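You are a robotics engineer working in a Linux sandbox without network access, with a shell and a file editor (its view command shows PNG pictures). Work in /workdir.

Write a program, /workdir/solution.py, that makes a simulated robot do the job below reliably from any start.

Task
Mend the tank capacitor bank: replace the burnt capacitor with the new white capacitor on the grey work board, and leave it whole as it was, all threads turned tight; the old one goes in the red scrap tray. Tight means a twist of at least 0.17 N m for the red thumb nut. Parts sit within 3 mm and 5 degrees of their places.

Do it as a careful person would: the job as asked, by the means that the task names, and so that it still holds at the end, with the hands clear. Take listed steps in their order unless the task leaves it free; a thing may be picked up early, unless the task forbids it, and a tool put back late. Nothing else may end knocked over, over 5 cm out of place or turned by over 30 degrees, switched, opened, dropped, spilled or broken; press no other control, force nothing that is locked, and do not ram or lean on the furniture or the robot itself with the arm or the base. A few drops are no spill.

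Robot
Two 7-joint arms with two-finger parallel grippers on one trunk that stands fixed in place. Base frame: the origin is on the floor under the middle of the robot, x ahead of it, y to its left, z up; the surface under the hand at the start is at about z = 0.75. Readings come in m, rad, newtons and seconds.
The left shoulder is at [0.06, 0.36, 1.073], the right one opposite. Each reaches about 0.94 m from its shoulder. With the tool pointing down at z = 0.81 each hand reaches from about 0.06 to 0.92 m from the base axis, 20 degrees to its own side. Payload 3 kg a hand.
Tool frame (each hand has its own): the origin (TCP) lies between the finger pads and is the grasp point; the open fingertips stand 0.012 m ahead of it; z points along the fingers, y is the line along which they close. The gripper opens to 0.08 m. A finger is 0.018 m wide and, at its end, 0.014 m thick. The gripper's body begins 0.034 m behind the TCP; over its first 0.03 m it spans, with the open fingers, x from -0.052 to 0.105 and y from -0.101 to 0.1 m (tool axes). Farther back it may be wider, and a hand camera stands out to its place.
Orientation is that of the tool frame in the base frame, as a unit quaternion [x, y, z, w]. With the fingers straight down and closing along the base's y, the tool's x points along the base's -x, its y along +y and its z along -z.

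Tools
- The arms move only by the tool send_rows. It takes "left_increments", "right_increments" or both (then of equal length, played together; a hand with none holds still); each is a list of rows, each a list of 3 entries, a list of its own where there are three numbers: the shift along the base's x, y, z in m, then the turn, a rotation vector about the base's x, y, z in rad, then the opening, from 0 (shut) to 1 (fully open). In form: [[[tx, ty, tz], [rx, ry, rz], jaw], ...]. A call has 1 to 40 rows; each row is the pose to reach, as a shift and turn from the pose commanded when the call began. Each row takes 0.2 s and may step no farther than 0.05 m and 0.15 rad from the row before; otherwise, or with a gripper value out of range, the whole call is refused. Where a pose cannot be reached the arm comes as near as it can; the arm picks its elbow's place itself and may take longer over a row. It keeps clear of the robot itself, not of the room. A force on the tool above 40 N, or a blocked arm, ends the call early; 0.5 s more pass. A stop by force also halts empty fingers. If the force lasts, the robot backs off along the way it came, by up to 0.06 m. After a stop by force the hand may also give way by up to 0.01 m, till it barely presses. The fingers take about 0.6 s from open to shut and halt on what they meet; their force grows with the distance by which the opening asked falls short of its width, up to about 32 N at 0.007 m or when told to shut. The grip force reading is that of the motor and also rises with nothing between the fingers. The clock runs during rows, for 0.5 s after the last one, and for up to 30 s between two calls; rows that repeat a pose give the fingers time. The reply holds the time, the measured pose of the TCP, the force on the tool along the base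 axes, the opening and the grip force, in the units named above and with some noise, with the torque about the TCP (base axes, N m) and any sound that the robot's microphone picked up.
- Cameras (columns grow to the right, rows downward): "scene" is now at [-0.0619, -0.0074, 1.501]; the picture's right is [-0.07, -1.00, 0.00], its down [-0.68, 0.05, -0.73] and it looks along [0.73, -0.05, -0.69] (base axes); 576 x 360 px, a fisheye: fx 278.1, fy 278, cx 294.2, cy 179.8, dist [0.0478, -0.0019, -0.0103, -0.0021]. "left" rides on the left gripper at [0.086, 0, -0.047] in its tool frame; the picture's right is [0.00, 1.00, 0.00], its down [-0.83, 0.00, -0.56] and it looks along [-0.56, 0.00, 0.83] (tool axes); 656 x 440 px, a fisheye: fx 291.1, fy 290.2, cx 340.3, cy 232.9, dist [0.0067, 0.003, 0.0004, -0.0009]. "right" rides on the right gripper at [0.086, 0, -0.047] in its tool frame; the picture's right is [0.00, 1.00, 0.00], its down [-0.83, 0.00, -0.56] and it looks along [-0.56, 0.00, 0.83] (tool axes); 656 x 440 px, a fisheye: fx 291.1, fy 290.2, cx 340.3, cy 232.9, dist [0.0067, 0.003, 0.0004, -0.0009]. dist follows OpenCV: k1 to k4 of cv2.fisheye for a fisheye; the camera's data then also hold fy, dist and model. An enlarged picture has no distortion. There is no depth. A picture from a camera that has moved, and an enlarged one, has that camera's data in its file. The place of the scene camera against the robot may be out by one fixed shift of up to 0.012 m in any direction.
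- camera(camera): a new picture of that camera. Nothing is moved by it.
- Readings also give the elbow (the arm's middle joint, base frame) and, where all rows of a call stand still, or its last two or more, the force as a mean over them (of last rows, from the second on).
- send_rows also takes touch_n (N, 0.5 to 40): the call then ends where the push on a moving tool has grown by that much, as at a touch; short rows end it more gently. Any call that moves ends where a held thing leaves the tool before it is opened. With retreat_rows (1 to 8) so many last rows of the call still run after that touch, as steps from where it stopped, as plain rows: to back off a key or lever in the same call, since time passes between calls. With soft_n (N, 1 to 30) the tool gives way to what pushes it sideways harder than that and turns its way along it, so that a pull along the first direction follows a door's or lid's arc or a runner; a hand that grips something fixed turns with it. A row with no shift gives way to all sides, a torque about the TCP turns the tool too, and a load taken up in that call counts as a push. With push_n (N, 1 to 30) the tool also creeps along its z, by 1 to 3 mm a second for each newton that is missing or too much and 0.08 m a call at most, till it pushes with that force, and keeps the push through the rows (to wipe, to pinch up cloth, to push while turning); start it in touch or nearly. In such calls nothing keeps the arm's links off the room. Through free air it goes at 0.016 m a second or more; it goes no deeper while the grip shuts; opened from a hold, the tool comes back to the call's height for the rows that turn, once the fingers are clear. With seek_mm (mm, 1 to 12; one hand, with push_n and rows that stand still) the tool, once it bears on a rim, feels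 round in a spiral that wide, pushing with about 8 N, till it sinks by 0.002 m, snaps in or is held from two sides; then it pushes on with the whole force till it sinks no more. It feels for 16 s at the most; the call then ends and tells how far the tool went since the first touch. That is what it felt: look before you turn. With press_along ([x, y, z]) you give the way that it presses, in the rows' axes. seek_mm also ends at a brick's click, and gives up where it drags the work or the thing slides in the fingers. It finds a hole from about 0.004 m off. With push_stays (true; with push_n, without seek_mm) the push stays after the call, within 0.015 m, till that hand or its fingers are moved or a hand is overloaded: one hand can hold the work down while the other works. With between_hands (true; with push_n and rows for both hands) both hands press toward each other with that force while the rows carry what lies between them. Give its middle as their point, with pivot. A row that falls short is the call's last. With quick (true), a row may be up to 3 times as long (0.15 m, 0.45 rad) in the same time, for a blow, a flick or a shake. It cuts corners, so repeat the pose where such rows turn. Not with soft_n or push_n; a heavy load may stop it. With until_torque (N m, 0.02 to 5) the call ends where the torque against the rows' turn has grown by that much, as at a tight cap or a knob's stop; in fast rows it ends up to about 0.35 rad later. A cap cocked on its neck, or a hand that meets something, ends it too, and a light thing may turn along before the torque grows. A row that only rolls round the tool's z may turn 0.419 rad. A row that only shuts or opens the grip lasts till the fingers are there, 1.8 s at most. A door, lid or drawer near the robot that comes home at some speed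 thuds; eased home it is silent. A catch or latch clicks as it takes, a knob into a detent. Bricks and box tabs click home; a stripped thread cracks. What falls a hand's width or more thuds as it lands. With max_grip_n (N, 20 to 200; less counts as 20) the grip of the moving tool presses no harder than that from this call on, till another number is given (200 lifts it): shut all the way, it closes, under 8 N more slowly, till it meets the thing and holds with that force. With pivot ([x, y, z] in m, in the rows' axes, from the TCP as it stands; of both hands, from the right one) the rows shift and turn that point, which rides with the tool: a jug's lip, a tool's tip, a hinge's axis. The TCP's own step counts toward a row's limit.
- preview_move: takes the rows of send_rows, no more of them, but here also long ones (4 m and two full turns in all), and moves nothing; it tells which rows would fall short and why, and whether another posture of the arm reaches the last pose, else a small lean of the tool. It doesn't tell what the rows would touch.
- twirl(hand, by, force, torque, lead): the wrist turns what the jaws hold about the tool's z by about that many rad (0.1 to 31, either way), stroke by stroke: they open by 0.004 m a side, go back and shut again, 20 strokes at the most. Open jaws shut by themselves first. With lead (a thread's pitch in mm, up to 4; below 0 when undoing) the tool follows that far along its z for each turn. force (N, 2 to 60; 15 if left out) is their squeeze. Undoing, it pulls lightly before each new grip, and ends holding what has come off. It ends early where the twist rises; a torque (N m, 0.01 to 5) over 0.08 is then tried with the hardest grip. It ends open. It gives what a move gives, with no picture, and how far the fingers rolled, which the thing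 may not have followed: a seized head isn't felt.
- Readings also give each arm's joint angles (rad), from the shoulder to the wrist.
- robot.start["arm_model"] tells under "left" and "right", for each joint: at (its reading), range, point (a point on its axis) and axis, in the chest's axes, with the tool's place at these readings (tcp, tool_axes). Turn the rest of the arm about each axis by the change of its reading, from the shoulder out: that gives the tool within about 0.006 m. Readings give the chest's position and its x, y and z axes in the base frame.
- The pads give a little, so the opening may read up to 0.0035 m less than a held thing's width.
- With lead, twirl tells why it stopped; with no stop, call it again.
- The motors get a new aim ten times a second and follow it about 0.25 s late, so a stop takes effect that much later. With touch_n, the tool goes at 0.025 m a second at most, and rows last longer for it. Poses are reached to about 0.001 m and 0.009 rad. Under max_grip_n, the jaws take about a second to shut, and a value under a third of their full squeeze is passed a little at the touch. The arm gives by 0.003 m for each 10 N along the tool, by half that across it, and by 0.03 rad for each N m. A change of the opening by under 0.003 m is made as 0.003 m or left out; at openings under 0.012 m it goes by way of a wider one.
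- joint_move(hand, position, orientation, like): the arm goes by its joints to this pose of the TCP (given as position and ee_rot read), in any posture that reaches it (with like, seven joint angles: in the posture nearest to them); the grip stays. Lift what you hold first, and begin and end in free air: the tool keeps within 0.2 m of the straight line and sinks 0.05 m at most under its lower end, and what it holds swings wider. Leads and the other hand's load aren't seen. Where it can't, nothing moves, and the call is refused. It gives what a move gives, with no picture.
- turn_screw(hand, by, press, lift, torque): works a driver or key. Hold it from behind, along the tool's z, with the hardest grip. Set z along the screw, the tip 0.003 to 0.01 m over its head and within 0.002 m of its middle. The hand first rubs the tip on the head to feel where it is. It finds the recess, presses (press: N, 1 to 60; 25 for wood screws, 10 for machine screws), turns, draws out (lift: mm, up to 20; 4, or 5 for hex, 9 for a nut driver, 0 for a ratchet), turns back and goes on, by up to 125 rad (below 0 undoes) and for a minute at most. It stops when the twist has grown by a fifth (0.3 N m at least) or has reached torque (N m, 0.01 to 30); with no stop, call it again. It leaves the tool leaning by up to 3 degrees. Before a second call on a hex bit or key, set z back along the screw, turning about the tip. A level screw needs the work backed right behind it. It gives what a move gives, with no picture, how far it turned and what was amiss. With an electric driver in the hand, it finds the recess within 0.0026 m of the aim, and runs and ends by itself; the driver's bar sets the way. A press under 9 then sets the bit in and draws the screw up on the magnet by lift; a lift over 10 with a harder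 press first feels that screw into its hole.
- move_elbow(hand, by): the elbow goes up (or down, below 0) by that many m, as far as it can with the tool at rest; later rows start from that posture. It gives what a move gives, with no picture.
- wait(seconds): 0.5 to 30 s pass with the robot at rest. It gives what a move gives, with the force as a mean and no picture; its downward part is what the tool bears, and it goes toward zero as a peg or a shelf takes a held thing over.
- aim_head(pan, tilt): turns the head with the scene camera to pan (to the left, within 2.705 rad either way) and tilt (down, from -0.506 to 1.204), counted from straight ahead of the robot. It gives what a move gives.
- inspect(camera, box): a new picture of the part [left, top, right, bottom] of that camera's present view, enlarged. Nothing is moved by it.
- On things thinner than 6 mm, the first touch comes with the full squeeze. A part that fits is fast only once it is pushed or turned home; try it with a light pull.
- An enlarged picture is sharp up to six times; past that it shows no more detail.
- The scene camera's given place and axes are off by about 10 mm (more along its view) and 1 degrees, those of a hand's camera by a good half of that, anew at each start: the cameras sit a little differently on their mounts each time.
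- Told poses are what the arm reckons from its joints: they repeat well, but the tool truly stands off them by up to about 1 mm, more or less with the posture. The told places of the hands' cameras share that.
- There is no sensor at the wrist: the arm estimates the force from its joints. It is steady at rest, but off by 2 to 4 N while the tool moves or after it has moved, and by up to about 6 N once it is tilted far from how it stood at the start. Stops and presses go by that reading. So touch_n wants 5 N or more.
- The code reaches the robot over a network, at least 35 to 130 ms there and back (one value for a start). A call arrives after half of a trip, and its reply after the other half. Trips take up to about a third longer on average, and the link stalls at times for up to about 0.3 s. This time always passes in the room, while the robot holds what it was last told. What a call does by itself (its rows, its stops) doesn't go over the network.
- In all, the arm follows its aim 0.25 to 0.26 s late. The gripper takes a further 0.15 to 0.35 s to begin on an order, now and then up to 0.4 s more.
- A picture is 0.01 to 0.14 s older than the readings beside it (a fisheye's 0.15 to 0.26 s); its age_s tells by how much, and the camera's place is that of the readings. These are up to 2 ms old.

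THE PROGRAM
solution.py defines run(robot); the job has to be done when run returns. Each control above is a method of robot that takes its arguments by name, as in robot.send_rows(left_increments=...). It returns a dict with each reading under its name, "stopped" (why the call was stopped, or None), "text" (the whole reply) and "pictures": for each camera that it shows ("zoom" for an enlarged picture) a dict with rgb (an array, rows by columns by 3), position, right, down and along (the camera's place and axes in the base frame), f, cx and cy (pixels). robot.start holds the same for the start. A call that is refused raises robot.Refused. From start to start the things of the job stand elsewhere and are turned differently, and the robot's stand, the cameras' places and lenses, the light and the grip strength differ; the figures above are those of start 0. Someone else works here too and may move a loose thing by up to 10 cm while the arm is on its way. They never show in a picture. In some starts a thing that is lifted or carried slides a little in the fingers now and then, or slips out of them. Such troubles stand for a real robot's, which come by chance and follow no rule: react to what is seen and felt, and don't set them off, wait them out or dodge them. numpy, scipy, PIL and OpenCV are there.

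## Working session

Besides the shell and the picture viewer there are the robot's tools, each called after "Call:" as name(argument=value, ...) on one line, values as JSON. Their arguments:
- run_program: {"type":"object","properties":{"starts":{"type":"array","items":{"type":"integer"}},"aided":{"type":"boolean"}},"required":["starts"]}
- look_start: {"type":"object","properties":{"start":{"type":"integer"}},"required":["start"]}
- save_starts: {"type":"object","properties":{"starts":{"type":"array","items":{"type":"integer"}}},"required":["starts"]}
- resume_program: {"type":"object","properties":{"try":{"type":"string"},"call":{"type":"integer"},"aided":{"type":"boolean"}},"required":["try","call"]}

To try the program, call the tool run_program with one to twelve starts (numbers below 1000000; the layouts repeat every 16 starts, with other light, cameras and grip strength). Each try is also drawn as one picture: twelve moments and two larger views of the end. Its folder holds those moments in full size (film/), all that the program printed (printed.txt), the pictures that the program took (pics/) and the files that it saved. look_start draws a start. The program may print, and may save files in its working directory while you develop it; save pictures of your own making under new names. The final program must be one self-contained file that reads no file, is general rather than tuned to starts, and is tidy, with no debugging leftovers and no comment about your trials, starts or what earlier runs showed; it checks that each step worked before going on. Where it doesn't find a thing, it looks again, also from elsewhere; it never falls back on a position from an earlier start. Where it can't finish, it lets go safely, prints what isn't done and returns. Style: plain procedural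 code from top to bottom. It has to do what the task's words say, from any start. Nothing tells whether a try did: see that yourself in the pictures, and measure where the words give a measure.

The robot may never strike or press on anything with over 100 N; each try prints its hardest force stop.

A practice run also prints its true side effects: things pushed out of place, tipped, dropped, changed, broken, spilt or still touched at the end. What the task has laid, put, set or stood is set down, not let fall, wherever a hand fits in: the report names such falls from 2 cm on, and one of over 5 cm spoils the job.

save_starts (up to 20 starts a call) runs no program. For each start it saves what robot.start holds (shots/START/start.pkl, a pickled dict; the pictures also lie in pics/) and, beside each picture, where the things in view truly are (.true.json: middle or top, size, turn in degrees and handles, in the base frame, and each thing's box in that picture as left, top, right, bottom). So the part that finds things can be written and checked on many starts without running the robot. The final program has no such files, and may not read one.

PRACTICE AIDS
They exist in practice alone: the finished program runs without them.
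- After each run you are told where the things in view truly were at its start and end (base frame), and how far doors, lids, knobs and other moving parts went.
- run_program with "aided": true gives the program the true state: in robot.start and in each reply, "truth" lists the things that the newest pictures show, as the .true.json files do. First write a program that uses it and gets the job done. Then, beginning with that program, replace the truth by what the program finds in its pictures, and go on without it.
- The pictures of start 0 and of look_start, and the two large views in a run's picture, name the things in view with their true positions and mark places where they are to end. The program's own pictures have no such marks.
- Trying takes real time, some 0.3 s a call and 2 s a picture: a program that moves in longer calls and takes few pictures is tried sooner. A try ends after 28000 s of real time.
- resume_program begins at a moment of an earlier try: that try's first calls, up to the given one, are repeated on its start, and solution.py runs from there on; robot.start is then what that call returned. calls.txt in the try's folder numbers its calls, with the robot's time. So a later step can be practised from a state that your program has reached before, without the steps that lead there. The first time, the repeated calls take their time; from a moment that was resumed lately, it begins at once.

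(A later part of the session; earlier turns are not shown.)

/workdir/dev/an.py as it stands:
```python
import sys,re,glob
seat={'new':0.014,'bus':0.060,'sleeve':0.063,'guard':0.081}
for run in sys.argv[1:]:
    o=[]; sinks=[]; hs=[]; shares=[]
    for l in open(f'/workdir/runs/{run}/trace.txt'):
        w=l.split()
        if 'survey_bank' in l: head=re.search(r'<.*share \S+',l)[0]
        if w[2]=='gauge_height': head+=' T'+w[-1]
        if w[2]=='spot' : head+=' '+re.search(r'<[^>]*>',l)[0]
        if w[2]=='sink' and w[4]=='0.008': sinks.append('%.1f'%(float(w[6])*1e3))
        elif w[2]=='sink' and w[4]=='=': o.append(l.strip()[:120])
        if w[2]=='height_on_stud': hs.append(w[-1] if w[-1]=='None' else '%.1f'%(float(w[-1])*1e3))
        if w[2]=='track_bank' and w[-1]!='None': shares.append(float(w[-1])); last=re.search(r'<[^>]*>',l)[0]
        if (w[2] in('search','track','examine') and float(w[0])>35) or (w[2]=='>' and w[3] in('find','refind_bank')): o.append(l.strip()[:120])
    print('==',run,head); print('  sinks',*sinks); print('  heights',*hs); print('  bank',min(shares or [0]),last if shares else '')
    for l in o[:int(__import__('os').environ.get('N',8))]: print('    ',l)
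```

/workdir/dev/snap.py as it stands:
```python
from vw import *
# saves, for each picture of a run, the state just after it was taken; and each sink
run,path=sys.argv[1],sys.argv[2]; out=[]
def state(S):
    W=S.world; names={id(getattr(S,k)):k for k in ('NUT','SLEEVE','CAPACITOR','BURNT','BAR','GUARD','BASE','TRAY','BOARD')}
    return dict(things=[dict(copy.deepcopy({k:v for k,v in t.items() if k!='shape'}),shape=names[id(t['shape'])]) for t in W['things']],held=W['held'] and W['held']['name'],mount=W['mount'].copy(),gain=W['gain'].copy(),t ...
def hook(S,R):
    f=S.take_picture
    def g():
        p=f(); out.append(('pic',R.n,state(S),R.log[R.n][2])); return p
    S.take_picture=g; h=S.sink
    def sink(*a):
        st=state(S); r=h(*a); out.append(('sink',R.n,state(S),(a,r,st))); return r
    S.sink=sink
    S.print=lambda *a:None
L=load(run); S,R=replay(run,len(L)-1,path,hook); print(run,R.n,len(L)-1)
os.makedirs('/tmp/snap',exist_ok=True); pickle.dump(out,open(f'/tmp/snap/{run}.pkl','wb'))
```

Call:
run_program(starts=[17,30,16,21,22,24,34,35,36,39,41,43], aided=true)

```text
start 17: the program ran to its end; ended at 615 s after 332 calls; force stops 0; side effects: none; picture: runs/016_start17/film.png
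truly, at the start (base frame, m): white capacitor middle [0.802, 0.095, 0.796], turned -135.0 degrees; white capacitor middle [0.776, 0.069, 0.796], turned -135.0 degrees; white capacitor middle [0.83, 0.013, 0.782], turned -85.0 degrees; white capacitor middle [0.725, 0.019, 0.796], turned -135.0 degrees; copper bus bar middle [0.764, 0.057, 0.824], turned -135.0 degrees; blue spacer sleeve middle [0.823, 0.116, 0.828], turned -135.0 degrees; blue spacer sleeve middle [0.704, -0.003, 0.828], turned -135.0 degrees; yellow guard middle [0.764, 0.057, 0.846], turned -135.0 degrees; red thumb nut middle [0.823, 0.116, 0.847], turned -135.0 degrees; red thumb nut middle [0.704, -0.003, 0.847], turned -135.0 degrees; burnt capacitor middle [0.751, 0.044, 0.796], turned -135.0 degrees; red scrap tray top [0.559, -0.099, 0.76], turned -135.0 degrees; red scrap tray middle [0.559, -0.099, 0.77], turned -135.0 degrees; capacitor bank base middle [0.764, 0.057, 0.806], turned -135.0 degrees; grey work board middle [0.764, 0.057, 0.758], turned -135.0 degrees; tank bank leaflet middle [0.83, -0.187, 0.883], turned -136.0 degrees
truly, at the end (base frame, m): white capacitor middle [0.784, 0.093, 0.796], turned -133.0 degrees; white capacitor middle [0.758, 0.066, 0.796], turned -133.0 degrees; white capacitor middle [0.733, 0.04, 0.796], turned -25.0 degrees; white capacitor middle [0.709, 0.014, 0.796], turned -133.0 degrees; copper bus bar middle [0.746, 0.053, 0.825], turned -133.0 degrees; blue spacer sleeve middle [0.69, -0.008, 0.829], turned -178.0 degrees; yellow guard middle [0.747, 0.053, 0.847], turned -133.0 degrees; red thumb nut middle [0.804, 0.115, 0.847], turned -26.0 degrees; red thumb nut middle [0.689, -0.008, 0.849], turned -56.0 degrees; burnt capacitor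 middle [0.561, -0.1, 0.786], turned -75.0 degrees; red scrap tray top [0.559, -0.099, 0.76], turned -135.0 degrees; capacitor bank base middle [0.746, 0.053, 0.806], turned -133.0 degrees; grey work board middle [0.764, 0.056, 0.758], turned -135.0 degrees; supply lead plug middle [0.98, 0.032, 0.753], turned -135.0 degrees; tank bank leaflet middle [0.83, -0.187, 0.883], turned -136.0 degrees; black supply lead middle [1.103, -0.01, 0.752]
truly, parts that move: bench supply voltage knob turns from 0 (shut) to 270 (open) degrees: 0 at the start, 0 to 0 on the way, 0 at the end
Looking for the guard again: it slipped out of the fingers.
Stopped: the fingers did not close on it. Not done: tightening the nuts.
t 615.0 cpu 18

start 30: the program ran to its end; ended at 731 s after 340 calls; force stops 0; side effects: none; picture: runs/016_start30/film.png
truly, at the start (base frame, m): white capacitor middle [0.802, 0.095, 0.796], turned -135.0 degrees; white capacitor middle [0.776, 0.069, 0.796], turned -135.0 degrees; white capacitor middle [0.744, -0.086, 0.782], turned -149.0 degrees; white capacitor middle [0.725, 0.019, 0.796], turned -135.0 degrees; copper bus bar middle [0.764, 0.057, 0.824], turned -135.0 degrees; blue spacer sleeve middle [0.823, 0.116, 0.828], turned -135.0 degrees; blue spacer sleeve middle [0.704, -0.003, 0.828], turned -135.0 degrees; yellow guard middle [0.764, 0.057, 0.846], turned -135.0 degrees; red thumb nut middle [0.823, 0.116, 0.847], turned -135.0 degrees; red thumb nut middle [0.704, -0.003, 0.847], turned -135.0 degrees; burnt capacitor middle [0.751, 0.044, 0.796], turned -135.0 degrees; red scrap tray top [0.622, -0.136, 0.76], turned -46.0 degrees; red scrap tray middle [0.622, -0.136, 0.77], turned -46.0 degrees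; tank bank leaflet middle [0.827, -0.183, 0.883], turned -135.0 degrees; capacitor bank base middle [0.764, 0.057, 0.806], turned -135.0 degrees; grey work board middle [0.764, 0.057, 0.758], turned -135.0 degrees
truly, at the end (base frame, m): white capacitor middle [0.801, 0.097, 0.796], turned -137.0 degrees; white capacitor middle [0.775, 0.072, 0.796], turned -136.0 degrees; white capacitor middle [0.748, 0.047, 0.796], turned -75.0 degrees; white capacitor middle [0.723, 0.022, 0.796], turned -136.0 degrees; copper bus bar middle [0.761, 0.06, 0.824], turned -136.0 degrees; blue spacer sleeve middle [0.7, 0.002, 0.828], turned 179.0 degrees; yellow guard middle [0.762, 0.061, 0.846], turned -136.0 degrees; red thumb nut middle [0.822, 0.118, 0.847], turned -45.0 degrees; red thumb nut middle [0.701, 0.002, 0.847], turned 64.0 degrees; burnt capacitor middle [0.623, -0.136, 0.786], turned -75.0 degrees; red scrap tray top [0.622, -0.136, 0.76], turned -46.0 degrees; capacitor bank base middle [0.762, 0.06, 0.806], turned -136.0 degrees; grey work board middle [0.764, 0.057, 0.758], turned -135.0 degrees; tank bank leaflet middle [0.827, -0.183, 0.883], turned -135.0 degrees; red scrap tray middle [0.622, -0.136, 0.77], turned -46.0 degrees
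truly, parts that move: bench supply current limit knob turns from 0 (shut) to 270 (open) degrees: 135 at the start, 135 to 135 on the way, 135 at the end
The bank is mended.
t 731.2 cpu 20

start 16: the program ran to its end; ended at 805 s after 412 calls; force stops 0; side effects: none; picture: runs/016_start16/film.png
truly, at the start (base frame, m): white capacitor middle [0.802, 0.095, 0.796], turned -135.0 degrees; white capacitor middle [0.776, 0.069, 0.796], turned -135.0 degrees; white capacitor middle [0.697, 0.091, 0.782], turned -169.0 degrees; white capacitor middle [0.725, 0.019, 0.796], turned -135.0 degrees; copper bus bar middle [0.764, 0.057, 0.824], turned -135.0 degrees; blue spacer sleeve middle [0.823, 0.116, 0.828], turned -135.0 degrees; blue spacer sleeve middle [0.704, -0.003, 0.828], turned -135.0 degrees; yellow guard middle [0.764, 0.057, 0.846], turned -135.0 degrees; red thumb nut middle [0.823, 0.116, 0.847], turned -135.0 degrees; red thumb nut middle [0.704, -0.003, 0.847], turned -135.0 degrees; burnt capacitor middle [0.751, 0.044, 0.796], turned -135.0 degrees; red scrap tray top [0.641, -0.112, 0.76], turned -99.0 degrees; red scrap tray middle [0.641, -0.112, 0.77], turned -99.0 degrees; tank bank leaflet middle [0.827, -0.183, 0.883], turned -135.0 degrees
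truly, at the end (base frame, m): white capacitor middle [0.804, 0.095, 0.796], turned -136.0 degrees; white capacitor middle [0.779, 0.07, 0.796], turned -136.0 degrees; white capacitor middle [0.753, 0.045, 0.796], turned 130.0 degrees; white capacitor middle [0.728, 0.02, 0.796], turned -135.0 degrees; copper bus bar middle [0.766, 0.058, 0.824], turned -135.0 degrees; blue spacer sleeve middle [0.706, -0.001, 0.828], turned 155.0 degrees; yellow guard middle [0.766, 0.057, 0.846], turned -136.0 degrees; red thumb nut middle [0.826, 0.116, 0.847], turned 6.0 degrees; red thumb nut middle [0.706, -0.001, 0.847], turned 53.0 degrees; burnt capacitor middle [0.642, -0.11, 0.786], turned -75.0 degrees; red scrap tray top [0.641, -0.112, 0.76], turned -99.0 degrees; capacitor bank base middle [0.766, 0.057, 0.806], turned -136.0 degrees; grey work board middle [0.765, 0.057, 0.758], turned -135.0 degrees; red scrap tray middle [0.641, -0.112, 0.77], turned -99.0 degrees; tank bank leaflet middle [0.827, -0.183, 0.883], turned -135.0 degrees
The bank is mended.
t 804.6 cpu 18

start 21: the program ran to its end; ended at 725 s after 350 calls; force stops 0; side effects: none; picture: runs/016_start21/film.png
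truly, at the start (base frame, m): white capacitor middle [0.802, 0.095, 0.796], turned -135.0 degrees; white capacitor middle [0.776, 0.069, 0.796], turned -135.0 degrees; white capacitor middle [0.642, -0.158, 0.782], turned -144.0 degrees; white capacitor middle [0.725, 0.018, 0.796], turned -135.0 degrees; copper bus bar middle [0.764, 0.057, 0.824], turned -135.0 degrees; blue spacer sleeve middle [0.704, -0.003, 0.828], turned -135.0 degrees; yellow guard middle [0.764, 0.057, 0.846], turned -135.0 degrees; red thumb nut middle [0.823, 0.116, 0.847], turned -135.0 degrees; red thumb nut middle [0.704, -0.003, 0.847], turned -135.0 degrees; burnt capacitor middle [0.751, 0.044, 0.796], turned -135.0 degrees; red scrap tray top [0.595, -0.047, 0.76], turned -110.0 degrees; tank bank leaflet middle [0.82, -0.196, 0.883], turned -136.0 degrees; red scrap tray middle [0.595, -0.047, 0.77], turned -110.0 degrees; gate transformer board middle [0.838, -0.444, 0.764], turned 40.0 degrees
truly, at the end (base frame, m): white capacitor middle [0.804, 0.095, 0.796], turned -137.0 degrees; white capacitor middle [0.778, 0.07, 0.796], turned -137.0 degrees; white capacitor middle [0.752, 0.045, 0.796], turned 155.0 degrees; white capacitor middle [0.726, 0.021, 0.796], turned -136.0 degrees; copper bus bar middle [0.765, 0.058, 0.824], turned -137.0 degrees; blue spacer sleeve middle [0.704, -0.001, 0.828], turned 178.0 degrees; yellow guard middle [0.765, 0.057, 0.846], turned -136.0 degrees; red thumb nut middle [0.825, 0.116, 0.847], turned 4.0 degrees; red thumb nut middle [0.704, 0.0, 0.847], turned 53.0 degrees; burnt capacitor middle [0.595, -0.046, 0.786], turned -75.0 degrees; red scrap tray top [0.595, -0.047, 0.76], turned -110.0 degrees; capacitor bank base middle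 [0.765, 0.058, 0.806], turned -136.0 degrees; grey work board middle [0.764, 0.057, 0.758], turned -135.0 degrees; red scrap tray middle [0.595, -0.047, 0.77], turned -110.0 degrees; tank bank leaflet middle [0.82, -0.196, 0.883], turned -136.0 degrees; supply lead plug middle [0.98, 0.031, 0.753], turned -135.0 degrees
The bank is mended.
t 725.3 cpu 20

start 22: the program ran to its end; ended at 761 s after 369 calls; force stops 0; side effects: none; picture: runs/016_start22/film.png
truly, at the start (base frame, m): white capacitor middle [0.802, 0.095, 0.796], turned -135.0 degrees; white capacitor middle [0.776, 0.069, 0.796], turned -135.0 degrees; white capacitor middle [0.6, -0.025, 0.782], turned -9.0 degrees; white capacitor middle [0.725, 0.019, 0.796], turned -135.0 degrees; copper bus bar middle [0.764, 0.057, 0.824], turned -135.0 degrees; blue spacer sleeve middle [0.704, -0.003, 0.828], turned -135.0 degrees; yellow guard middle [0.764, 0.057, 0.846], turned -135.0 degrees; red thumb nut middle [0.823, 0.116, 0.847], turned -135.0 degrees; red thumb nut middle [0.704, -0.003, 0.847], turned -135.0 degrees; burnt capacitor middle [0.751, 0.044, 0.796], turned -135.0 degrees; red scrap tray top [0.559, -0.099, 0.76], turned -135.0 degrees; red scrap tray middle [0.559, -0.099, 0.77], turned -135.0 degrees; tank bank leaflet middle [0.841, -0.166, 0.883], turned -135.0 degrees; transformer wire middle [0.856, -0.395, 0.753]; transformer wire middle [0.859, -0.394, 0.753]; gate transformer board middle [0.838, -0.444, 0.764], turned 40.0 degrees
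truly, at the end (base frame, m): white capacitor middle [0.804, 0.097, 0.796], turned -137.0 degrees; white capacitor middle [0.778, 0.073, 0.796], turned -137.0 degrees; white capacitor middle [0.751, 0.048, 0.796], turned -71.0 degrees; white capacitor middle [0.726, 0.023, 0.796], turned -137.0 degrees; copper bus bar middle [0.764, 0.06, 0.824], turned -136.0 degrees; blue spacer sleeve middle [0.704, 0.002, 0.828], turned 178.0 degrees; yellow guard middle [0.765, 0.059, 0.846], turned -137.0 degrees; red thumb nut middle [0.826, 0.118, 0.847], turned 7.0 degrees; red thumb nut middle [0.704, 0.002, 0.847], turned -2.0 degrees; burnt capacitor middle [0.56, -0.101, 0.786], turned -75.0 degrees; red scrap tray top [0.559, -0.099, 0.76], turned -135.0 degrees; capacitor bank base middle [0.765, 0.06, 0.806], turned -137.0 degrees; grey work board middle [0.765, 0.057, 0.758], turned -135.0 degrees; tank bank leaflet middle [0.841, -0.166, 0.883], turned -135.0 degrees; red scrap tray middle [0.559, -0.099, 0.77], turned -135.0 degrees
truly, parts that move: bench supply current limit knob turns from 0 (shut) to 270 (open) degrees: 135 at the start, 135 to 135 on the way, 135 at the end
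The bank is mended.
t 760.8 cpu 16

start 24: the program ran to its end; ended at 686 s after 333 calls; force stops 0; side effects: none; picture: runs/016_start24/film.png
truly, at the start (base frame, m): white capacitor middle [0.802, 0.095, 0.796], turned -135.0 degrees; white capacitor middle [0.776, 0.069, 0.796], turned -135.0 degrees; white capacitor middle [0.654, -0.026, 0.782], turned 121.0 degrees; white capacitor middle [0.725, 0.019, 0.796], turned -135.0 degrees; copper bus bar middle [0.764, 0.057, 0.824], turned -135.0 degrees; blue spacer sleeve middle [0.823, 0.116, 0.828], turned -135.0 degrees; blue spacer sleeve middle [0.704, -0.003, 0.828], turned -135.0 degrees; yellow guard middle [0.764, 0.057, 0.846], turned -135.0 degrees; red thumb nut middle [0.823, 0.116, 0.847], turned -135.0 degrees; red thumb nut middle [0.704, -0.003, 0.847], turned -135.0 degrees; burnt capacitor middle [0.751, 0.044, 0.796], turned -135.0 degrees; red scrap tray top [0.559, -0.099, 0.76], turned -135.0 degrees; red scrap tray middle [0.559, -0.099, 0.77], turned -135.0 degrees; tank bank leaflet middle [0.827, -0.183, 0.883], turned -135.0 degrees; capacitor bank base middle [0.764, 0.057, 0.806], turned -135.0 degrees; grey work board middle [0.764, 0.057, 0.758], turned -135.0 degrees
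truly, at the end (base frame, m): white capacitor middle [0.799, 0.096, 0.796], turned -137.0 degrees; white capacitor middle [0.772, 0.072, 0.796], turned -137.0 degrees; white capacitor middle [0.746, 0.047, 0.796], turned 28.0 degrees; white capacitor middle [0.72, 0.023, 0.796], turned -137.0 degrees; copper bus bar middle [0.759, 0.06, 0.824], turned -137.0 degrees; blue spacer sleeve middle [0.698, 0.003, 0.828], turned 177.0 degrees; yellow guard middle [0.759, 0.06, 0.846], turned -137.0 degrees; red thumb nut middle [0.821, 0.117, 0.847], turned -55.0 degrees; red thumb nut middle [0.698, 0.002, 0.847], turned 63.0 degrees; burnt capacitor middle [0.559, -0.099, 0.786], turned -77.0 degrees; red scrap tray top [0.559, -0.099, 0.76], turned -135.0 degrees; capacitor bank base middle [0.76, 0.059, 0.806], turned -137.0 degrees; grey work board middle [0.764, 0.057, 0.758], turned -135.0 degrees; tank bank leaflet middle [0.827, -0.183, 0.883], turned -135.0 degrees; red scrap tray middle [0.559, -0.099, 0.77], turned -135.0 degrees
truly, parts that move: bench supply voltage knob turns from 0 (shut) to 270 (open) degrees: 0 at the start, 0 to 0 on the way, 0 at the end
The bank is mended.
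t 686.3 cpu 16

start 34: the program ran to its end; ended at 713 s after 356 calls; force stops 0; side effects: none; picture: runs/016_start34/film.png
truly, at the start (base frame, m): white capacitor middle [0.802, 0.095, 0.796], turned -135.0 degrees; white capacitor middle [0.776, 0.069, 0.796], turned -135.0 degrees; white capacitor middle [0.667, -0.073, 0.782], turned 123.0 degrees; white capacitor middle [0.725, 0.019, 0.796], turned -135.0 degrees; copper bus bar middle [0.764, 0.057, 0.824], turned -135.0 degrees; blue spacer sleeve middle [0.704, -0.003, 0.828], turned -135.0 degrees; yellow guard middle [0.764, 0.057, 0.846], turned -135.0 degrees; red thumb nut middle [0.823, 0.116, 0.847], turned -135.0 degrees; red thumb nut middle [0.704, -0.003, 0.847], turned -135.0 degrees; burnt capacitor middle [0.751, 0.044, 0.796], turned -135.0 degrees; red scrap tray top [0.559, -0.099, 0.76], turned -135.0 degrees; red scrap tray middle [0.559, -0.099, 0.77], turned -135.0 degrees; tank bank leaflet middle [0.827, -0.183, 0.883], turned -135.0 degrees
truly, at the end (base frame, m): white capacitor middle [0.802, 0.096, 0.796], turned -136.0 degrees; white capacitor middle [0.776, 0.071, 0.796], turned -136.0 degrees; white capacitor middle [0.75, 0.045, 0.796], turned 78.0 degrees; white capacitor middle [0.725, 0.02, 0.796], turned -135.0 degrees; copper bus bar middle [0.763, 0.059, 0.824], turned -136.0 degrees; blue spacer sleeve middle [0.703, -0.001, 0.828], turned -172.0 degrees; yellow guard middle [0.764, 0.059, 0.846], turned -136.0 degrees; red thumb nut middle [0.823, 0.117, 0.847], turned 7.0 degrees; red thumb nut middle [0.703, 0.0, 0.847], turned 52.0 degrees; burnt capacitor middle [0.56, -0.099, 0.786], turned -75.0 degrees; red scrap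 tray top [0.559, -0.099, 0.76], turned -135.0 degrees; capacitor bank base middle [0.763, 0.058, 0.806], turned -136.0 degrees; grey work board middle [0.764, 0.057, 0.758], turned -135.0 degrees; tank bank leaflet middle [0.827, -0.183, 0.883], turned -135.0 degrees; red scrap tray middle [0.559, -0.099, 0.77], turned -135.0 degrees
truly, parts that move: bench supply current limit knob turns from 0 (shut) to 270 (open) degrees: 135 at the start, 135 to 135 on the way, 135 at the end; bench supply voltage knob turns from 0 (shut) to 270 (open) degrees: 0 at the start, 0 to 0 on the way, 0 at the end
The bank is mended.
t 713.2 cpu 16

start 35: the program ran to its end; ended at 731 s after 340 calls; force stops 0; side effects: none; picture: runs/016_start35/film.png
truly, at the start (base frame, m): white capacitor middle [0.802, 0.095, 0.796], turned -135.0 degrees; white capacitor middle [0.776, 0.069, 0.796], turned -135.0 degrees; white capacitor middle [0.645, -0.123, 0.782], turned 136.0 degrees; white capacitor middle [0.725, 0.018, 0.796], turned -135.0 degrees; copper bus bar middle [0.764, 0.057, 0.824], turned -135.0 degrees; blue spacer sleeve middle [0.823, 0.116, 0.828], turned -135.0 degrees; blue spacer sleeve middle [0.704, -0.003, 0.828], turned -135.0 degrees; yellow guard middle [0.764, 0.057, 0.846], turned -135.0 degrees; red thumb nut middle [0.823, 0.116, 0.847], turned -135.0 degrees; red thumb nut middle [0.704, -0.003, 0.847], turned -135.0 degrees; burnt capacitor middle [0.751, 0.044, 0.796], turned -135.0 degrees; red scrap tray top [0.559, -0.099, 0.76], turned -135.0 degrees; red scrap tray middle [0.559, -0.099, 0.77], turned -135.0 degrees; tank bank leaflet middle [0.827, -0.184, 0.883], turned -135.0 degrees
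truly, at the end (base frame, m): white capacitor middle [0.803, 0.093, 0.796], turned -138.0 degrees; white capacitor middle [0.776, 0.069, 0.796], turned -138.0 degrees; white capacitor middle [0.75, 0.044, 0.796], turned 74.0 degrees; white capacitor middle [0.723, 0.02, 0.796], turned -137.0 degrees; copper bus bar middle [0.763, 0.057, 0.824], turned -137.0 degrees; blue spacer sleeve middle [0.701, 0.0, 0.828], turned -180.0 degrees; yellow guard middle [0.762, 0.056, 0.846], turned -138.0 degrees; red thumb nut middle [0.824, 0.114, 0.847], turned 35.0 degrees; red thumb nut middle [0.701, 0.0, 0.847], turned 115.0 degrees; burnt capacitor middle [0.559, -0.102, 0.786], turned 165.0 degrees; red scrap tray top [0.559, -0.1, 0.76], turned -135.0 degrees; capacitor bank base middle [0.763, 0.057, 0.806], turned -137.0 degrees; grey work board middle [0.764, 0.056, 0.758], turned -135.0 degrees; tank bank leaflet middle [0.827, -0.184, 0.883], turned -135.0 degrees; red scrap tray middle [0.559, -0.1, 0.77], turned -135.0 degrees
truly, parts that move: bench supply voltage knob turns from 0 (shut) to 270 (open) degrees: 0 at the start, 0 to 0 on the way, 0 at the end
The bank is mended.
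t 731.4 cpu 15

start 36: the program ran to its end; ended at 733 s after 355 calls; force stops 0; side effects: none; picture: runs/016_start36/film.png
truly, at the start (base frame, m): white capacitor middle [0.802, 0.095, 0.796], turned -135.0 degrees; white capacitor middle [0.776, 0.069, 0.796], turned -135.0 degrees; white capacitor middle [0.75, 0.164, 0.782], turned -9.0 degrees; white capacitor middle [0.725, 0.019, 0.796], turned -135.0 degrees; copper bus bar middle [0.764, 0.057, 0.824], turned -135.0 degrees; blue spacer sleeve middle [0.823, 0.116, 0.828], turned -135.0 degrees; blue spacer sleeve middle [0.704, -0.003, 0.828], turned -135.0 degrees; yellow guard middle [0.764, 0.057, 0.846], turned -135.0 degrees; red thumb nut middle [0.823, 0.116, 0.847], turned -135.0 degrees; red thumb nut middle [0.704, -0.003, 0.847], turned -135.0 degrees; burnt capacitor middle [0.751, 0.044, 0.796], turned -135.0 degrees; red scrap tray top [0.61, -0.146, 0.76], turned 115.0 degrees; red scrap tray middle [0.61, -0.146, 0.77], turned 115.0 degrees; tank bank leaflet middle [0.827, -0.183, 0.883], turned -135.0 degrees
truly, at the end (base frame, m): white capacitor middle [0.803, 0.095, 0.796], turned -136.0 degrees; white capacitor middle [0.777, 0.07, 0.796], turned -136.0 degrees; white capacitor middle [0.751, 0.045, 0.796], turned -70.0 degrees; white capacitor middle [0.725, 0.021, 0.796], turned -136.0 degrees; copper bus bar middle [0.764, 0.058, 0.824], turned -136.0 degrees; blue spacer sleeve middle [0.704, 0.0, 0.828], turned 179.0 degrees; yellow guard middle [0.764, 0.058, 0.846], turned -136.0 degrees; red thumb nut middle [0.825, 0.116, 0.847], turned 6.0 degrees; red thumb nut middle [0.703, 0.0, 0.847], turned 27.0 degrees; burnt capacitor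 middle [0.612, -0.147, 0.786], turned -75.0 degrees; red scrap tray top [0.611, -0.146, 0.76], turned 115.0 degrees; capacitor bank base middle [0.764, 0.058, 0.806], turned -136.0 degrees; grey work board middle [0.764, 0.057, 0.758], turned -135.0 degrees; tank bank leaflet middle [0.827, -0.183, 0.883], turned -135.0 degrees; red scrap tray middle [0.611, -0.146, 0.77], turned 115.0 degrees
truly, parts that move: bench supply voltage knob turns from 0 (shut) to 270 (open) degrees: 0 at the start, 0 to 0 on the way, 0 at the end
The bank is mended.
t 733.1 cpu 16

start 39: the program ran to its end; ended at 453 s after 250 calls; force stops 0; side effects: none; picture: runs/016_start39/film.png
truly, at the start (base frame, m): white capacitor middle [0.802, 0.095, 0.796], turned -135.0 degrees; white capacitor middle [0.776, 0.069, 0.796], turned -135.0 degrees; white capacitor middle [0.641, -0.027, 0.782], turned 0.0 degrees; white capacitor middle [0.725, 0.019, 0.796], turned -135.0 degrees; copper bus bar middle [0.764, 0.057, 0.824], turned -135.0 degrees; blue spacer sleeve middle [0.704, -0.003, 0.828], turned -135.0 degrees; yellow guard middle [0.764, 0.057, 0.846], turned -135.0 degrees; red thumb nut middle [0.823, 0.116, 0.847], turned -135.0 degrees; red thumb nut middle [0.704, -0.003, 0.847], turned -135.0 degrees; burnt capacitor middle [0.751, 0.044, 0.796], turned -135.0 degrees; red scrap tray top [0.559, -0.099, 0.76], turned -135.0 degrees; red scrap tray middle [0.559, -0.099, 0.77], turned -135.0 degrees; tank bank leaflet middle [0.816, -0.204, 0.883], turned -135.0 degrees; gate transformer board middle [0.838, -0.444, 0.764], turned 40.0 degrees; capacitor bank base middle [0.764, 0.057, 0.806], turned -135.0 degrees; grey work board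 middle [0.764, 0.057, 0.758], turned -135.0 degrees
truly, at the end (base frame, m): white capacitor middle [0.803, 0.095, 0.796], turned -135.0 degrees; white capacitor middle [0.777, 0.069, 0.796], turned -135.0 degrees; white capacitor middle [0.751, 0.043, 0.796], turned -75.0 degrees; white capacitor middle [0.727, 0.018, 0.796], turned -135.0 degrees; copper bus bar middle [0.764, 0.056, 0.824], turned -135.0 degrees; blue spacer sleeve middle [0.823, 0.115, 0.828], turned -178.0 degrees; blue spacer sleeve middle [0.705, -0.004, 0.828], turned 155.0 degrees; yellow guard middle [0.669, 0.143, 0.761], turned -126.0 degrees; red thumb nut middle [0.834, 0.236, 0.762], turned 49.0 degrees; red thumb nut middle [0.789, 0.192, 0.762], turned 97.0 degrees; burnt capacitor middle [0.56, -0.1, 0.786], turned -75.0 degrees; red scrap tray top [0.559, -0.099, 0.76], turned -135.0 degrees; capacitor bank base middle [0.764, 0.056, 0.806], turned -135.0 degrees; grey work board middle [0.764, 0.057, 0.758], turned -135.0 degrees; supply lead plug middle [0.98, 0.032, 0.753], turned -135.0 degrees; tank bank leaflet middle [0.816, -0.204, 0.883], turned -135.0 degrees
truly, parts that move: bench supply current limit knob turns from 0 (shut) to 270 (open) degrees: 135 at the start, 135 to 135 on the way, 135 at the end; bench supply voltage knob turns from 0 (shut) to 270 (open) degrees: 0 at the start, 0 to 0 on the way, 0 at the end
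Looking for the nut 1 again: it slipped out of the fingers.
Looking for the guard again: it slipped out of the fingers.
Stopped: the guard cannot be found. Not done: putting the bank together, tightening the nuts.
t 453.0 cpu 19

start 41: the program ran to its end; ended at 738 s after 332 calls; force stops 0; side effects: none; picture: runs/016_start41/film.png
truly, at the start (base frame, m): white capacitor middle [0.802, 0.095, 0.796], turned -135.0 degrees; white capacitor middle [0.776, 0.069, 0.796], turned -135.0 degrees; white capacitor middle [0.643, -0.027, 0.782], turned 134.0 degrees; white capacitor middle [0.725, 0.019, 0.796], turned -135.0 degrees; copper bus bar middle [0.764, 0.057, 0.824], turned -135.0 degrees; blue spacer sleeve middle [0.823, 0.116, 0.828], turned -135.0 degrees; blue spacer sleeve middle [0.704, -0.003, 0.828], turned -135.0 degrees; yellow guard middle [0.764, 0.057, 0.846], turned -135.0 degrees; red thumb nut middle [0.823, 0.116, 0.847], turned -135.0 degrees; red thumb nut middle [0.704, -0.003, 0.847], turned -135.0 degrees; burnt capacitor middle [0.751, 0.044, 0.796], turned -135.0 degrees; red scrap tray top [0.559, -0.099, 0.76], turned -135.0 degrees; red scrap tray middle [0.559, -0.099, 0.77], turned -135.0 degrees; tank bank leaflet middle [0.827, -0.183, 0.883], turned -135.0 degrees; capacitor bank base middle [0.764, 0.057, 0.806], turned -135.0 degrees; grey work board middle [0.764, 0.057, 0.758], turned -135.0 degrees
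truly, at the end (base frame, m): white capacitor middle [0.804, 0.095, 0.796], turned -138.0 degrees; white capacitor middle [0.777, 0.071, 0.796], turned -138.0 degrees; white capacitor middle [0.751, 0.047, 0.796], turned 57.0 degrees; white capacitor middle [0.724, 0.023, 0.796], turned -138.0 degrees; copper bus bar middle [0.764, 0.058, 0.824], turned -138.0 degrees; blue spacer sleeve middle [0.702, 0.002, 0.828], turned 177.0 degrees; yellow guard middle [0.764, 0.06, 0.846], turned -138.0 degrees; red thumb nut middle [0.826, 0.115, 0.847], turned -36.0 degrees; red thumb nut middle [0.701, 0.002, 0.847], turned -4.0 degrees; burnt capacitor middle [0.56, -0.099, 0.786], turned -77.0 degrees; red scrap tray top [0.559, -0.099, 0.76], turned -135.0 degrees; capacitor bank base middle [0.764, 0.059, 0.806], turned -138.0 degrees; grey work board middle [0.764, 0.057, 0.758], turned -135.0 degrees; tank bank leaflet middle [0.827, -0.183, 0.883], turned -135.0 degrees; red scrap tray middle [0.559, -0.099, 0.77], turned -135.0 degrees
truly, parts that move: bench supply voltage knob turns from 0 (shut) to 270 (open) degrees: 0 at the start, 0 to 0 on the way, 0 at the end
The bank is mended.
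t 737.8 cpu 19

start 43: the program ran to its end; ended at 712 s after 324 calls; force stops 0; side effects: none; picture: runs/016_start43/film.png
truly, at the start (base frame, m): white capacitor middle [0.802, 0.095, 0.796], turned -135.0 degrees; white capacitor middle [0.776, 0.069, 0.796], turned -135.0 degrees; white capacitor middle [0.709, 0.117, 0.782], turned -99.0 degrees; white capacitor middle [0.725, 0.019, 0.796], turned -135.0 degrees; copper bus bar middle [0.764, 0.057, 0.824], turned -135.0 degrees; blue spacer sleeve middle [0.823, 0.116, 0.828], turned -135.0 degrees; blue spacer sleeve middle [0.704, -0.003, 0.828], turned -135.0 degrees; yellow guard middle [0.764, 0.057, 0.846], turned -135.0 degrees; red thumb nut middle [0.823, 0.116, 0.847], turned -135.0 degrees; red thumb nut middle [0.704, -0.003, 0.847], turned -135.0 degrees; burnt capacitor middle [0.751, 0.044, 0.796], turned -135.0 degrees; red scrap tray top [0.559, -0.099, 0.76], turned -135.0 degrees; red scrap tray middle [0.559, -0.099, 0.77], turned -135.0 degrees; tank bank leaflet middle [0.817, -0.196, 0.883], turned -137.0 degrees; capacitor bank base middle [0.764, 0.057, 0.806], turned -135.0 degrees; grey work board middle [0.764, 0.057, 0.758], turned -135.0 degrees
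truly, at the end (base frame, m): white capacitor middle [0.801, 0.095, 0.796], turned -138.0 degrees; white capacitor middle [0.775, 0.07, 0.796], turned -137.0 degrees; white capacitor middle [0.748, 0.046, 0.796], turned -162.0 degrees; white capacitor middle [0.722, 0.022, 0.796], turned -137.0 degrees; copper bus bar middle [0.761, 0.059, 0.824], turned -137.0 degrees; blue spacer sleeve middle [0.699, 0.002, 0.828], turned -139.0 degrees; yellow guard middle [0.761, 0.06, 0.846], turned -137.0 degrees; red thumb nut middle [0.823, 0.116, 0.847], turned 6.0 degrees; red thumb nut middle [0.7, 0.001, 0.847], turned 63.0 degrees; burnt capacitor middle [0.559, -0.1, 0.786], turned -75.0 degrees; red scrap tray top [0.559, -0.099, 0.76], turned -135.0 degrees; capacitor bank base middle [0.761, 0.059, 0.806], turned -137.0 degrees; grey work board middle [0.764, 0.056, 0.758], turned -135.0 degrees; tank bank leaflet middle [0.817, -0.196, 0.883], turned -137.0 degrees; red scrap tray middle [0.559, -0.099, 0.77], turned -135.0 degrees; supply lead plug middle [0.98, 0.032, 0.753], turned -135.0 degrees
truly, parts that move: bench supply voltage knob turns from 0 (shut) to 270 (open) degrees: 0 at the start, 0 to 0 on the way, 0 at the end
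The bank is mended.
t 711.7 cpu 14
```

```bash
cd /workdir/dev; N=3 python3 an.py $(cd ../runs; ls -d 016_*) | cut -c1-200; (for r in $(cd ../runs; ls -d 016_*); do echo $r; done | OMP_NUM_THREADS=1 xargs -P2 -I{} python3 snap.py {} v016.py > /tmp/snap016.txt 2>&1 &)
```

```text
== 016_start16 <0.3 -0.3 -0.0 y-0.0 l0.0> mount [  7.1   3.5  -6.    0.8 -10.4  -0.3] share 0.9399 T0.7497 <-208.2 -34.5 -0.3 y-53.9 l0.0> <-22.6 70.7 -0.3 y-46.9 l0.0>
  sinks -0.2 1.1 0.1 0.7 0.7 -0.3 0.2 -0.3 37.3 13.9 36.0 35.4 36.0 35.8 -4.4 37.9 -0.2 -0.4 0.0 -1.0 -0.1 0.6 -0.5
  heights 12.9 60.2 62.9 63.4 81.0 90.9 91.1 90.5 85.4 90.9 85.8
  bank 0.9409 <2.5 -1.2 -0.3 y-0.6 l0.0>
== 016_start17 <0.6 -0.8 0.0 y-0.1 l0.0> mount [-5.  -2.7  8.8  5.3  3.9  3.5] share 0.9189 T0.7501 <-261.0 33.2 0.1 y-89.5 l0.0> <17.3 -79.3 0.1 y-48.0 l0.0>
  sinks -0.1 0.3 0.2 0.1 0.5 0.2 1.3 5.3 5.3 0.2 -0.1 -0.0 -0.3 -0.4 -0.1 -0.5
  heights 13.4 60.3 62.9 63.1 80.6 90.9 90.6 90.4 86.0 90.6 85.5
  bank 0.7699 <1.9 -2.0 0.1 y0.0 l0.0>
     202.2 79 > find guard
     205.6 81    search guard (pic) = (<18.4 -12.4 63.1 y-0.4 l0.0>,0.4781)
     208.2 83    search new capacitor (pic) = (<17.9 -93.2 0.1 y-45.7 l0.0>,0.2022)
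== 016_start21 <0.2 -0.6 0.0 y0.0 l0.0> mount [ 6.2  5.   0.9 -9.1 -2.2 -2.8] share 0.9258 T0.7502 <-194.0 44.1 0.2 y-65.3 l0.0> <-240.0 -67.5 0.2 y-33.0 l0.0>
  sinks 0.5 0.4 -0.1 0.5 0.6 -0.2 1.2 -0.3 -0.1 0.3 0.0 18.2 18.0 17.9 -0.7 0.2 -0.3
  heights 13.1 59.8 63.0 62.8 80.7 91.1 90.6 90.5 85.3 91.1 85.6
  bank 0.7129 <1.5 -0.5 0.2 y-1.4 l0.0>
     203.9 82    search guard (pic) = (<-1.1 154.5 -5.8 y0.0 l0.0>,0.6565)
     203.9 82    track guard = True <-1.0 154.4 -5.9 y0.0 l0.0> 0
     305.8 155    search bus bar (pic) = (<0.2 119.8 -5.8 y0.2 l0.0>,0.6344)
== 016_start22 <0.4 -0.5 0.0 y-0.0 l0.0> mount [ 3.3  3.   5.9 -7.3  2.5 -8.1] share 0.9481 T0.7494 <-257.0 33.4 -0.6 y0.0 l0.0> <-172.1 57.9 -0.6 y-37.4 l0.0>
  sinks 0.1 0.5 0.2 0.7 0.7 -0.3 1.9 -0.5 37.4 17.7 32.3 32.6 36.8 1.5 0.1 -0.3 0.3 0.1 -0.3
  heights 12.9 59.9 63.3 63.1 80.5 91.1 90.8 90.6 85.3 90.7 85.7
  bank 0.9005 <3.9 1.2 -0.6 y-1.6 l0.0>
== 016_start24 <0.2 0.7 -0.0 y-0.1 l0.0> mount [ 5.1  4.1 -5.7  2.8 -1.1 -3. ] share 0.9387 T0.7500 <-256.9 34.3 -0.0 y0.3 l0.0> <-135.6 20.0 -0.0 y-52.3 l0.0>
  sinks -0.1 -1.2 -0.6 -0.1 0.4 -0.3 3.0 0.2 -0.1 0.5 -0.4 -0.3 -0.9 -0.4
  heights 13.5 59.7 63.9 62.9 80.8 91.4 90.4 90.2 86.0 90.8 85.3
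  bank 0.7173 <-0.8 5.1 -0.0 y-1.2 l0.0>
     203.1 84    track new capacitor = True <-135.8 19.8 -0.0 y-52.3 l0.0> 0.5331
     205.0 86    track new capacitor = True <-135.7 19.9 -0.0 y-48.9 l0.0> 0.508
     207.1 88    search new capacitor (pic) = (<-135.5 19.8 -0.0 y-88.6 l0.0>,0.4885)
== 016_start30 <0.2 0.7 -0.0 y0.0 l0.0> mount [-5.6  0.8 -7.2 -3.3 -6.6 -0.2] share 0.9031 T0.7501 <-237.6 -37.7 0.1 y-1.0 l0.0> <-114.9 -86.7 0.1 y-49.2 l0.0>
  sinks 0.0 -0.3 -0.5 -0.1 0.3 -0.4 -0.8 -0.5 -1.7 0.2 -0.5 17.8 -0.1 0.2 -0.5
  heights 12.8 59.2 63.7 63.0 80.7 91.0 90.6 90.2 85.8 90.5 86.5 85.9
  bank 0.5473 <1.6 3.6 0.1 y-0.2 l0.0>
     254.5 122    search bus bar (pic) = (<1.0 110.4 -5.9 y7.7 l0.0>,0.4083)
     254.5 122    track bus bar = True <0.0 120.9 -6.3 y-0.1 l0.0> 0.08717
     254.5 122    search sleeve 2 (pic) = (<-48.6 77.2 0.1 y14.0 l0.0>,0.6071)
== 016_start34 <0.6 0.7 -0.0 y0.1 l0.0> mount [ 1.8 -5.1 -5.5  6.4  3.9 -5. ] share 0.9582 T0.7502 <-260.5 34.2 0.2 y-89.1 l0.0> <-159.4 -22.6 0.2 y-46.4 l0.0>
  sinks -0.3 -0.6 -0.2 0.9 0.2 0.0 2.0 0.1 0.2 -0.0 0.5 17.0 18.3 16.0 -0.4 0.1 -0.4
  heights 13.4 60.2 62.9 63.8 80.7 91.5 90.8 90.7 85.2 90.9 85.7
  bank 0.9332 <2.4 1.7 0.2 y-0.1 l0.0>
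     299.4 153    search bus bar (pic) = (<1.0 120.6 -5.8 y0.4 l0.0>,0.627)
     299.4 153    track bus bar = True <1.0 120.6 -5.8 y0.4 l0.0> 0.4825
== 016_start35 <-0.6 -0.3 -0.0 y-0.1 l0.0> mount [ 1.1 -2.5 -6.2 -2.2 -8.   2.7] share 0.9589 T0.7500 <-257.9 36.5 -0.0 y-0.6 l0.0> <-210.9 -42.8 -0.0 y-49.1 l0.0>
  sinks 0.7 1.1 -0.1 0.8 0.1 -0.1 3.1 1.0 0.0 0.1 0.9 -0.2 0.1 7.5 7.7 0.1
  heights 13.8 59.8 63.0 63.7 80.2 91.3 90.6 90.7 85.6 91.3 86.0
  bank 0.9584 <-1.2 0.5 0.0 y-1.9 l0.0>
== 016_start36 <0.2 -0.2 0.0 y-0.0 l0.0> mount [-1.8  2.1  1.   5.7 -4.  -3.2] share 0.936 T0.7505 <-253.5 -36.8 0.5 y-20.1 l0.0> <66.2 85.7 0.5 y-44.5 l0.0>
  sinks 0.0 -0.5 -0.7 0.5 0.8 -0.1 0.0 -0.2 36.9 36.2 35.6 -1.3 0.1 -0.1 -0.3 6.4 -0.6 -0.4
  heights 13.6 59.4 63.4 62.7 80.4 91.3 90.5 90.7 85.5 91.1 85.5
  bank 0.9365 <1.1 0.1 0.5 y-0.8 l0.0>
== 016_start39 <0.0 -0.5 0.0 y0.0 l0.0> mount [ 2.8 -0.4  0.8 -1.2  8.1 -4.5] share 0.9531 T0.7500 <-257.0 32.9 -0.0 y0.3 l0.0> <-145.5 27.6 -0.0 y-46.0 l0.0>
  sinks -0.3 0.0 -0.0 0.6 0.3 0.3 0.6 -0.2 -0.6 -0.5 -0.0
  heights 12.9 59.7 63.0 63.3
  bank 0.9457 <0.2 -1.0 -0.0 y0.4 l0.0>
     102.5 39 > find nut 1
     107.0 41    search nut 1 (pic) = (<102.4 71.8 -0.0 y-164.2 l0.0>,1)
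     112.3 45    search nut 1 (pic,pic) 0.06 (1.571) = (<102.4 72.0 -0.0 y-157.7 l0.0>,1)
== 016_start41 <0.4 -0.5 -0.0 y-0.2 l0.0> mount [ 2.1 -4.6 -3.8 -2.1 -1.9 -6.9] share 0.944 T0.7497 <-256.6 34.2 -0.3 y0.2 l0.0> <-143.2 25.9 -0.3 y-47.4 l0.0>
  sinks 0.4 -0.1 -0.1 0.3 0.2 0.0 1.7 -0.5 0.1 -0.1 -0.5 -0.3 -0.5 -0.8
  heights 12.4 60.4 62.7 62.9 80.4 90.7 90.6 90.1 85.8 90.6 85.4
  bank 0.7975 <2.6 0.8 -0.3 y-2.3 l0.0>
     218.2 87    search guard (pic) = (<0.1 154.5 -6.3 y0.4 l0.0>,0.7426)
     218.2 87    track guard = True <0.1 154.5 -6.4 y0.4 l0.0> 0
     222.2 89    search new capacitor (pic) = (<-143.0 25.3 -0.3 y-62.0 l0.0>,0.6397)
== 016_start43 <-0.4 0.4 0.0 y-0.1 l0.0> mount [ 3.8  7.3  1.8  1.7 -2.8  6.3] share 0.948 T0.7502 <-256.9 34.5 0.2 y-0.0 l0.0> <3.8 81.5 0.2 y-44.5 l0.0>
  sinks 0.2 0.0 -0.0 0.2 -0.1 -0.5 -0.2 0.3 0.0 -0.2 -0.3 -0.0 -0.2 -0.3
  heights 13.3 59.9 62.4 63.4 80.7 91.0 90.6 90.6 85.4 91.1 85.8
  bank 0.799 <-0.7 3.5 0.2 y-1.0 l0.0>
```

```bash
cd /workdir/dev && grep -n "transfer guard (0" ../runs/016_start17/trace.txt; sed -n '/transfer guard (0/,$p' ../runs/016_start17/trace.txt | cut -c1-150; echo; sed -n '/transfer guard (0/,$p' ../runs/016_start39/trace.txt | cut -c1-150
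```

```text
128: 406.7 236 > transfer guard (0,0.081)
 406.7 236 > transfer guard (0,0.081)
 409.9 238    aim plan_grasp guard (0,0.081) 0.05 = <0.4 155.6 11.8 y90.0 l0.0> 
 416.1 242    lift guard = None grip [ 0.2  0.  16.7]
 419.2 244    track_load = None grip [ 1.2  0.  17.5]
 419.2 244    track_bank = 0.919 <1.4 -1.5 0.1 y0.0 l0.0> 0.919
 419.2 244    aim plan_release guard (0,0.081) 0.014 = <1.4 -2.8 98.6 y90.0 l0.1> 
 426.0 249    sink 0.8546 0.008 = -0.0003706 F[1.4, -1.5, 0.3]
 428.3 252    track_bank = 1 <1.3 -1.5 0.1 y0.0 l0.0> 1
 428.3 252    height_on_stud guard = 0.08056 
 428.3 252 > transfer nut 2 (0.084,0.0908)
 431.5 254    aim plan_grasp nut 2 (0.084,0.0908) 0.05 = <176.3 76.7 14.6 y90.0 l0.0> 
 437.3 258    lift nut 2 = None grip [ 0.5  0.  14.2]
 440.2 260    track_load = None grip [ 0.5  0.  14.7]
 440.2 260    track_bank = 1 <1.3 -1.8 0.1 y0.2 l0.0> 1
 440.2 260    aim plan_release nut 2 (0.084,0.0908) 0.014 = <85.3 -2.1 105.6 y90.0 l0.1> 
 444.2 263    sink 0.8616 0.008 = -6.542e-05 F[1.2, -1.8, 1.5]
 446.4 266    track_bank = 1 <1.6 -1.7 0.1 y0.1 l0.0> 1
 446.4 266    height_on_stud nut 2 = 0.09093 
 446.4 266 > transfer nut 1 (-0.084,0.0908)
 449.1 268    aim plan_grasp nut 1 (-0.084,0.0908) 0.05 = <113.2 77.2 14.2 y105.0 l0.0> 
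 454.7 272    lift nut 1 = None grip [-0.2 -0.  14.8]
 458.2 274    track_load = None grip [-0.2 -0.  14.8]
 458.2 274    track_bank = 1 <1.2 -2.0 0.1 y-0.1 l0.0> 1
 458.2 274    aim plan_release nut 1 (-0.084,0.0908) 0.014 = <-82.8 -1.7 105.7 y90.0 l0.1> 
 466.9 281    sink 0.8617 0.008 = -0.0005162 F[1.2, -0.4, -0.3]
 469.3 284    track_bank = 1 <1.3 -1.8 0.1 y-0.2 l0.0> 1
 469.3 284    height_on_stud nut 1 = 0.09064 
 469.3 284 > run_down nut 1
 474.0 286    track_bank = 0.986 <1.1 -2.0 0.1 y-0.1 l0.0> 0.986
 474.0 286    aim plan_turn nut 1 1 0.04 = <-82.9 -1.8 106.9 y-148.3 l0.0> 
 474.0 286    height_on_stud nut 1 = 0.09043 
 521.9 301    track_bank = 1 <0.8 -2.6 0.1 y0.3 l0.0> 1
 521.9 301    aim plan_turn nut 1 1 0.04 = <-83.2 -3.0 102.2 y-148.4 l0.0> 
 521.9 301    height_on_stud nut 1 = 0.08596 
 521.9 301 > run_down nut 2
 524.2 303    track_bank = 1 <0.8 -2.3 0.1 y0.2 l0.0> 1
 524.2 303    aim plan_turn nut 2 1 0.04 = <84.8 -1.9 106.9 y-136.7 l0.0> 
 524.2 303    height_on_stud nut 2 = 0.09065 
 582.3 320    track_bank = 0.9756 <1.8 -2.3 0.1 y0.0 l0.0> 0.9756
 582.3 320    aim plan_turn nut 2 1 0.04 = <85.8 -2.2 101.6 y-136.7 l0.0> 
 582.3 320    height_on_stud nut 2 = 0.08547 
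 582.3 320 > tighten nut 2
 583.7 322    track_bank = 1 <1.9 -2.0 0.1 y0.0 l0.0> 1
 583.7 322    aim plan_turn nut 2 1 0.04 = <85.9 -2.0 101.6 y-136.7 l0.0> 
 609.8 329 > withdraw

 401.9 221 > transfer guard (0,0.081)
 405.0 223    aim plan_grasp guard (0,0.081) 0.05 = <-0.8 155.8 11.5 y90.7 l0.0> 
 411.1 227    lift guard = None grip [-0.   0.  17.5]
 416.1 231 > find guard
 419.4 233    search guard (pic) = (<-6.4 131.4 -6.0 y11.8 l0.0>,0.2604) 
 424.4 235    search guard (pic) = (<-6.2 140.1 -6.0 y18.8 l0.0>,0.1194) 
 429.5 237    search guard (pic) = (<-8.5 126.8 -6.0 y8.7 l0.0>,0.3615) 
 432.6 239    search guard (pic) = (<-1.6 135.3 -6.0 y8.7 l0.0>,0.3243) 
 436.7 241    search guard (pic) = (<-10.4 132.6 -6.0 y3.7 l0.0>,0.2134) 
 442.5 243    search guard (pic) = (<-14.3 149.0 -6.0 y20.5 l0.0>,0.1261) 
 445.6 245    search guard (pic) = (<19.0 165.6 -6.0 y8.9 l0.0>,0.3826) 
 449.4 247    search guard (pic) = (<-33.8 156.9 -6.0 y8.9 l0.0>,0.3826) 
 449.4 247 > withdraw
```

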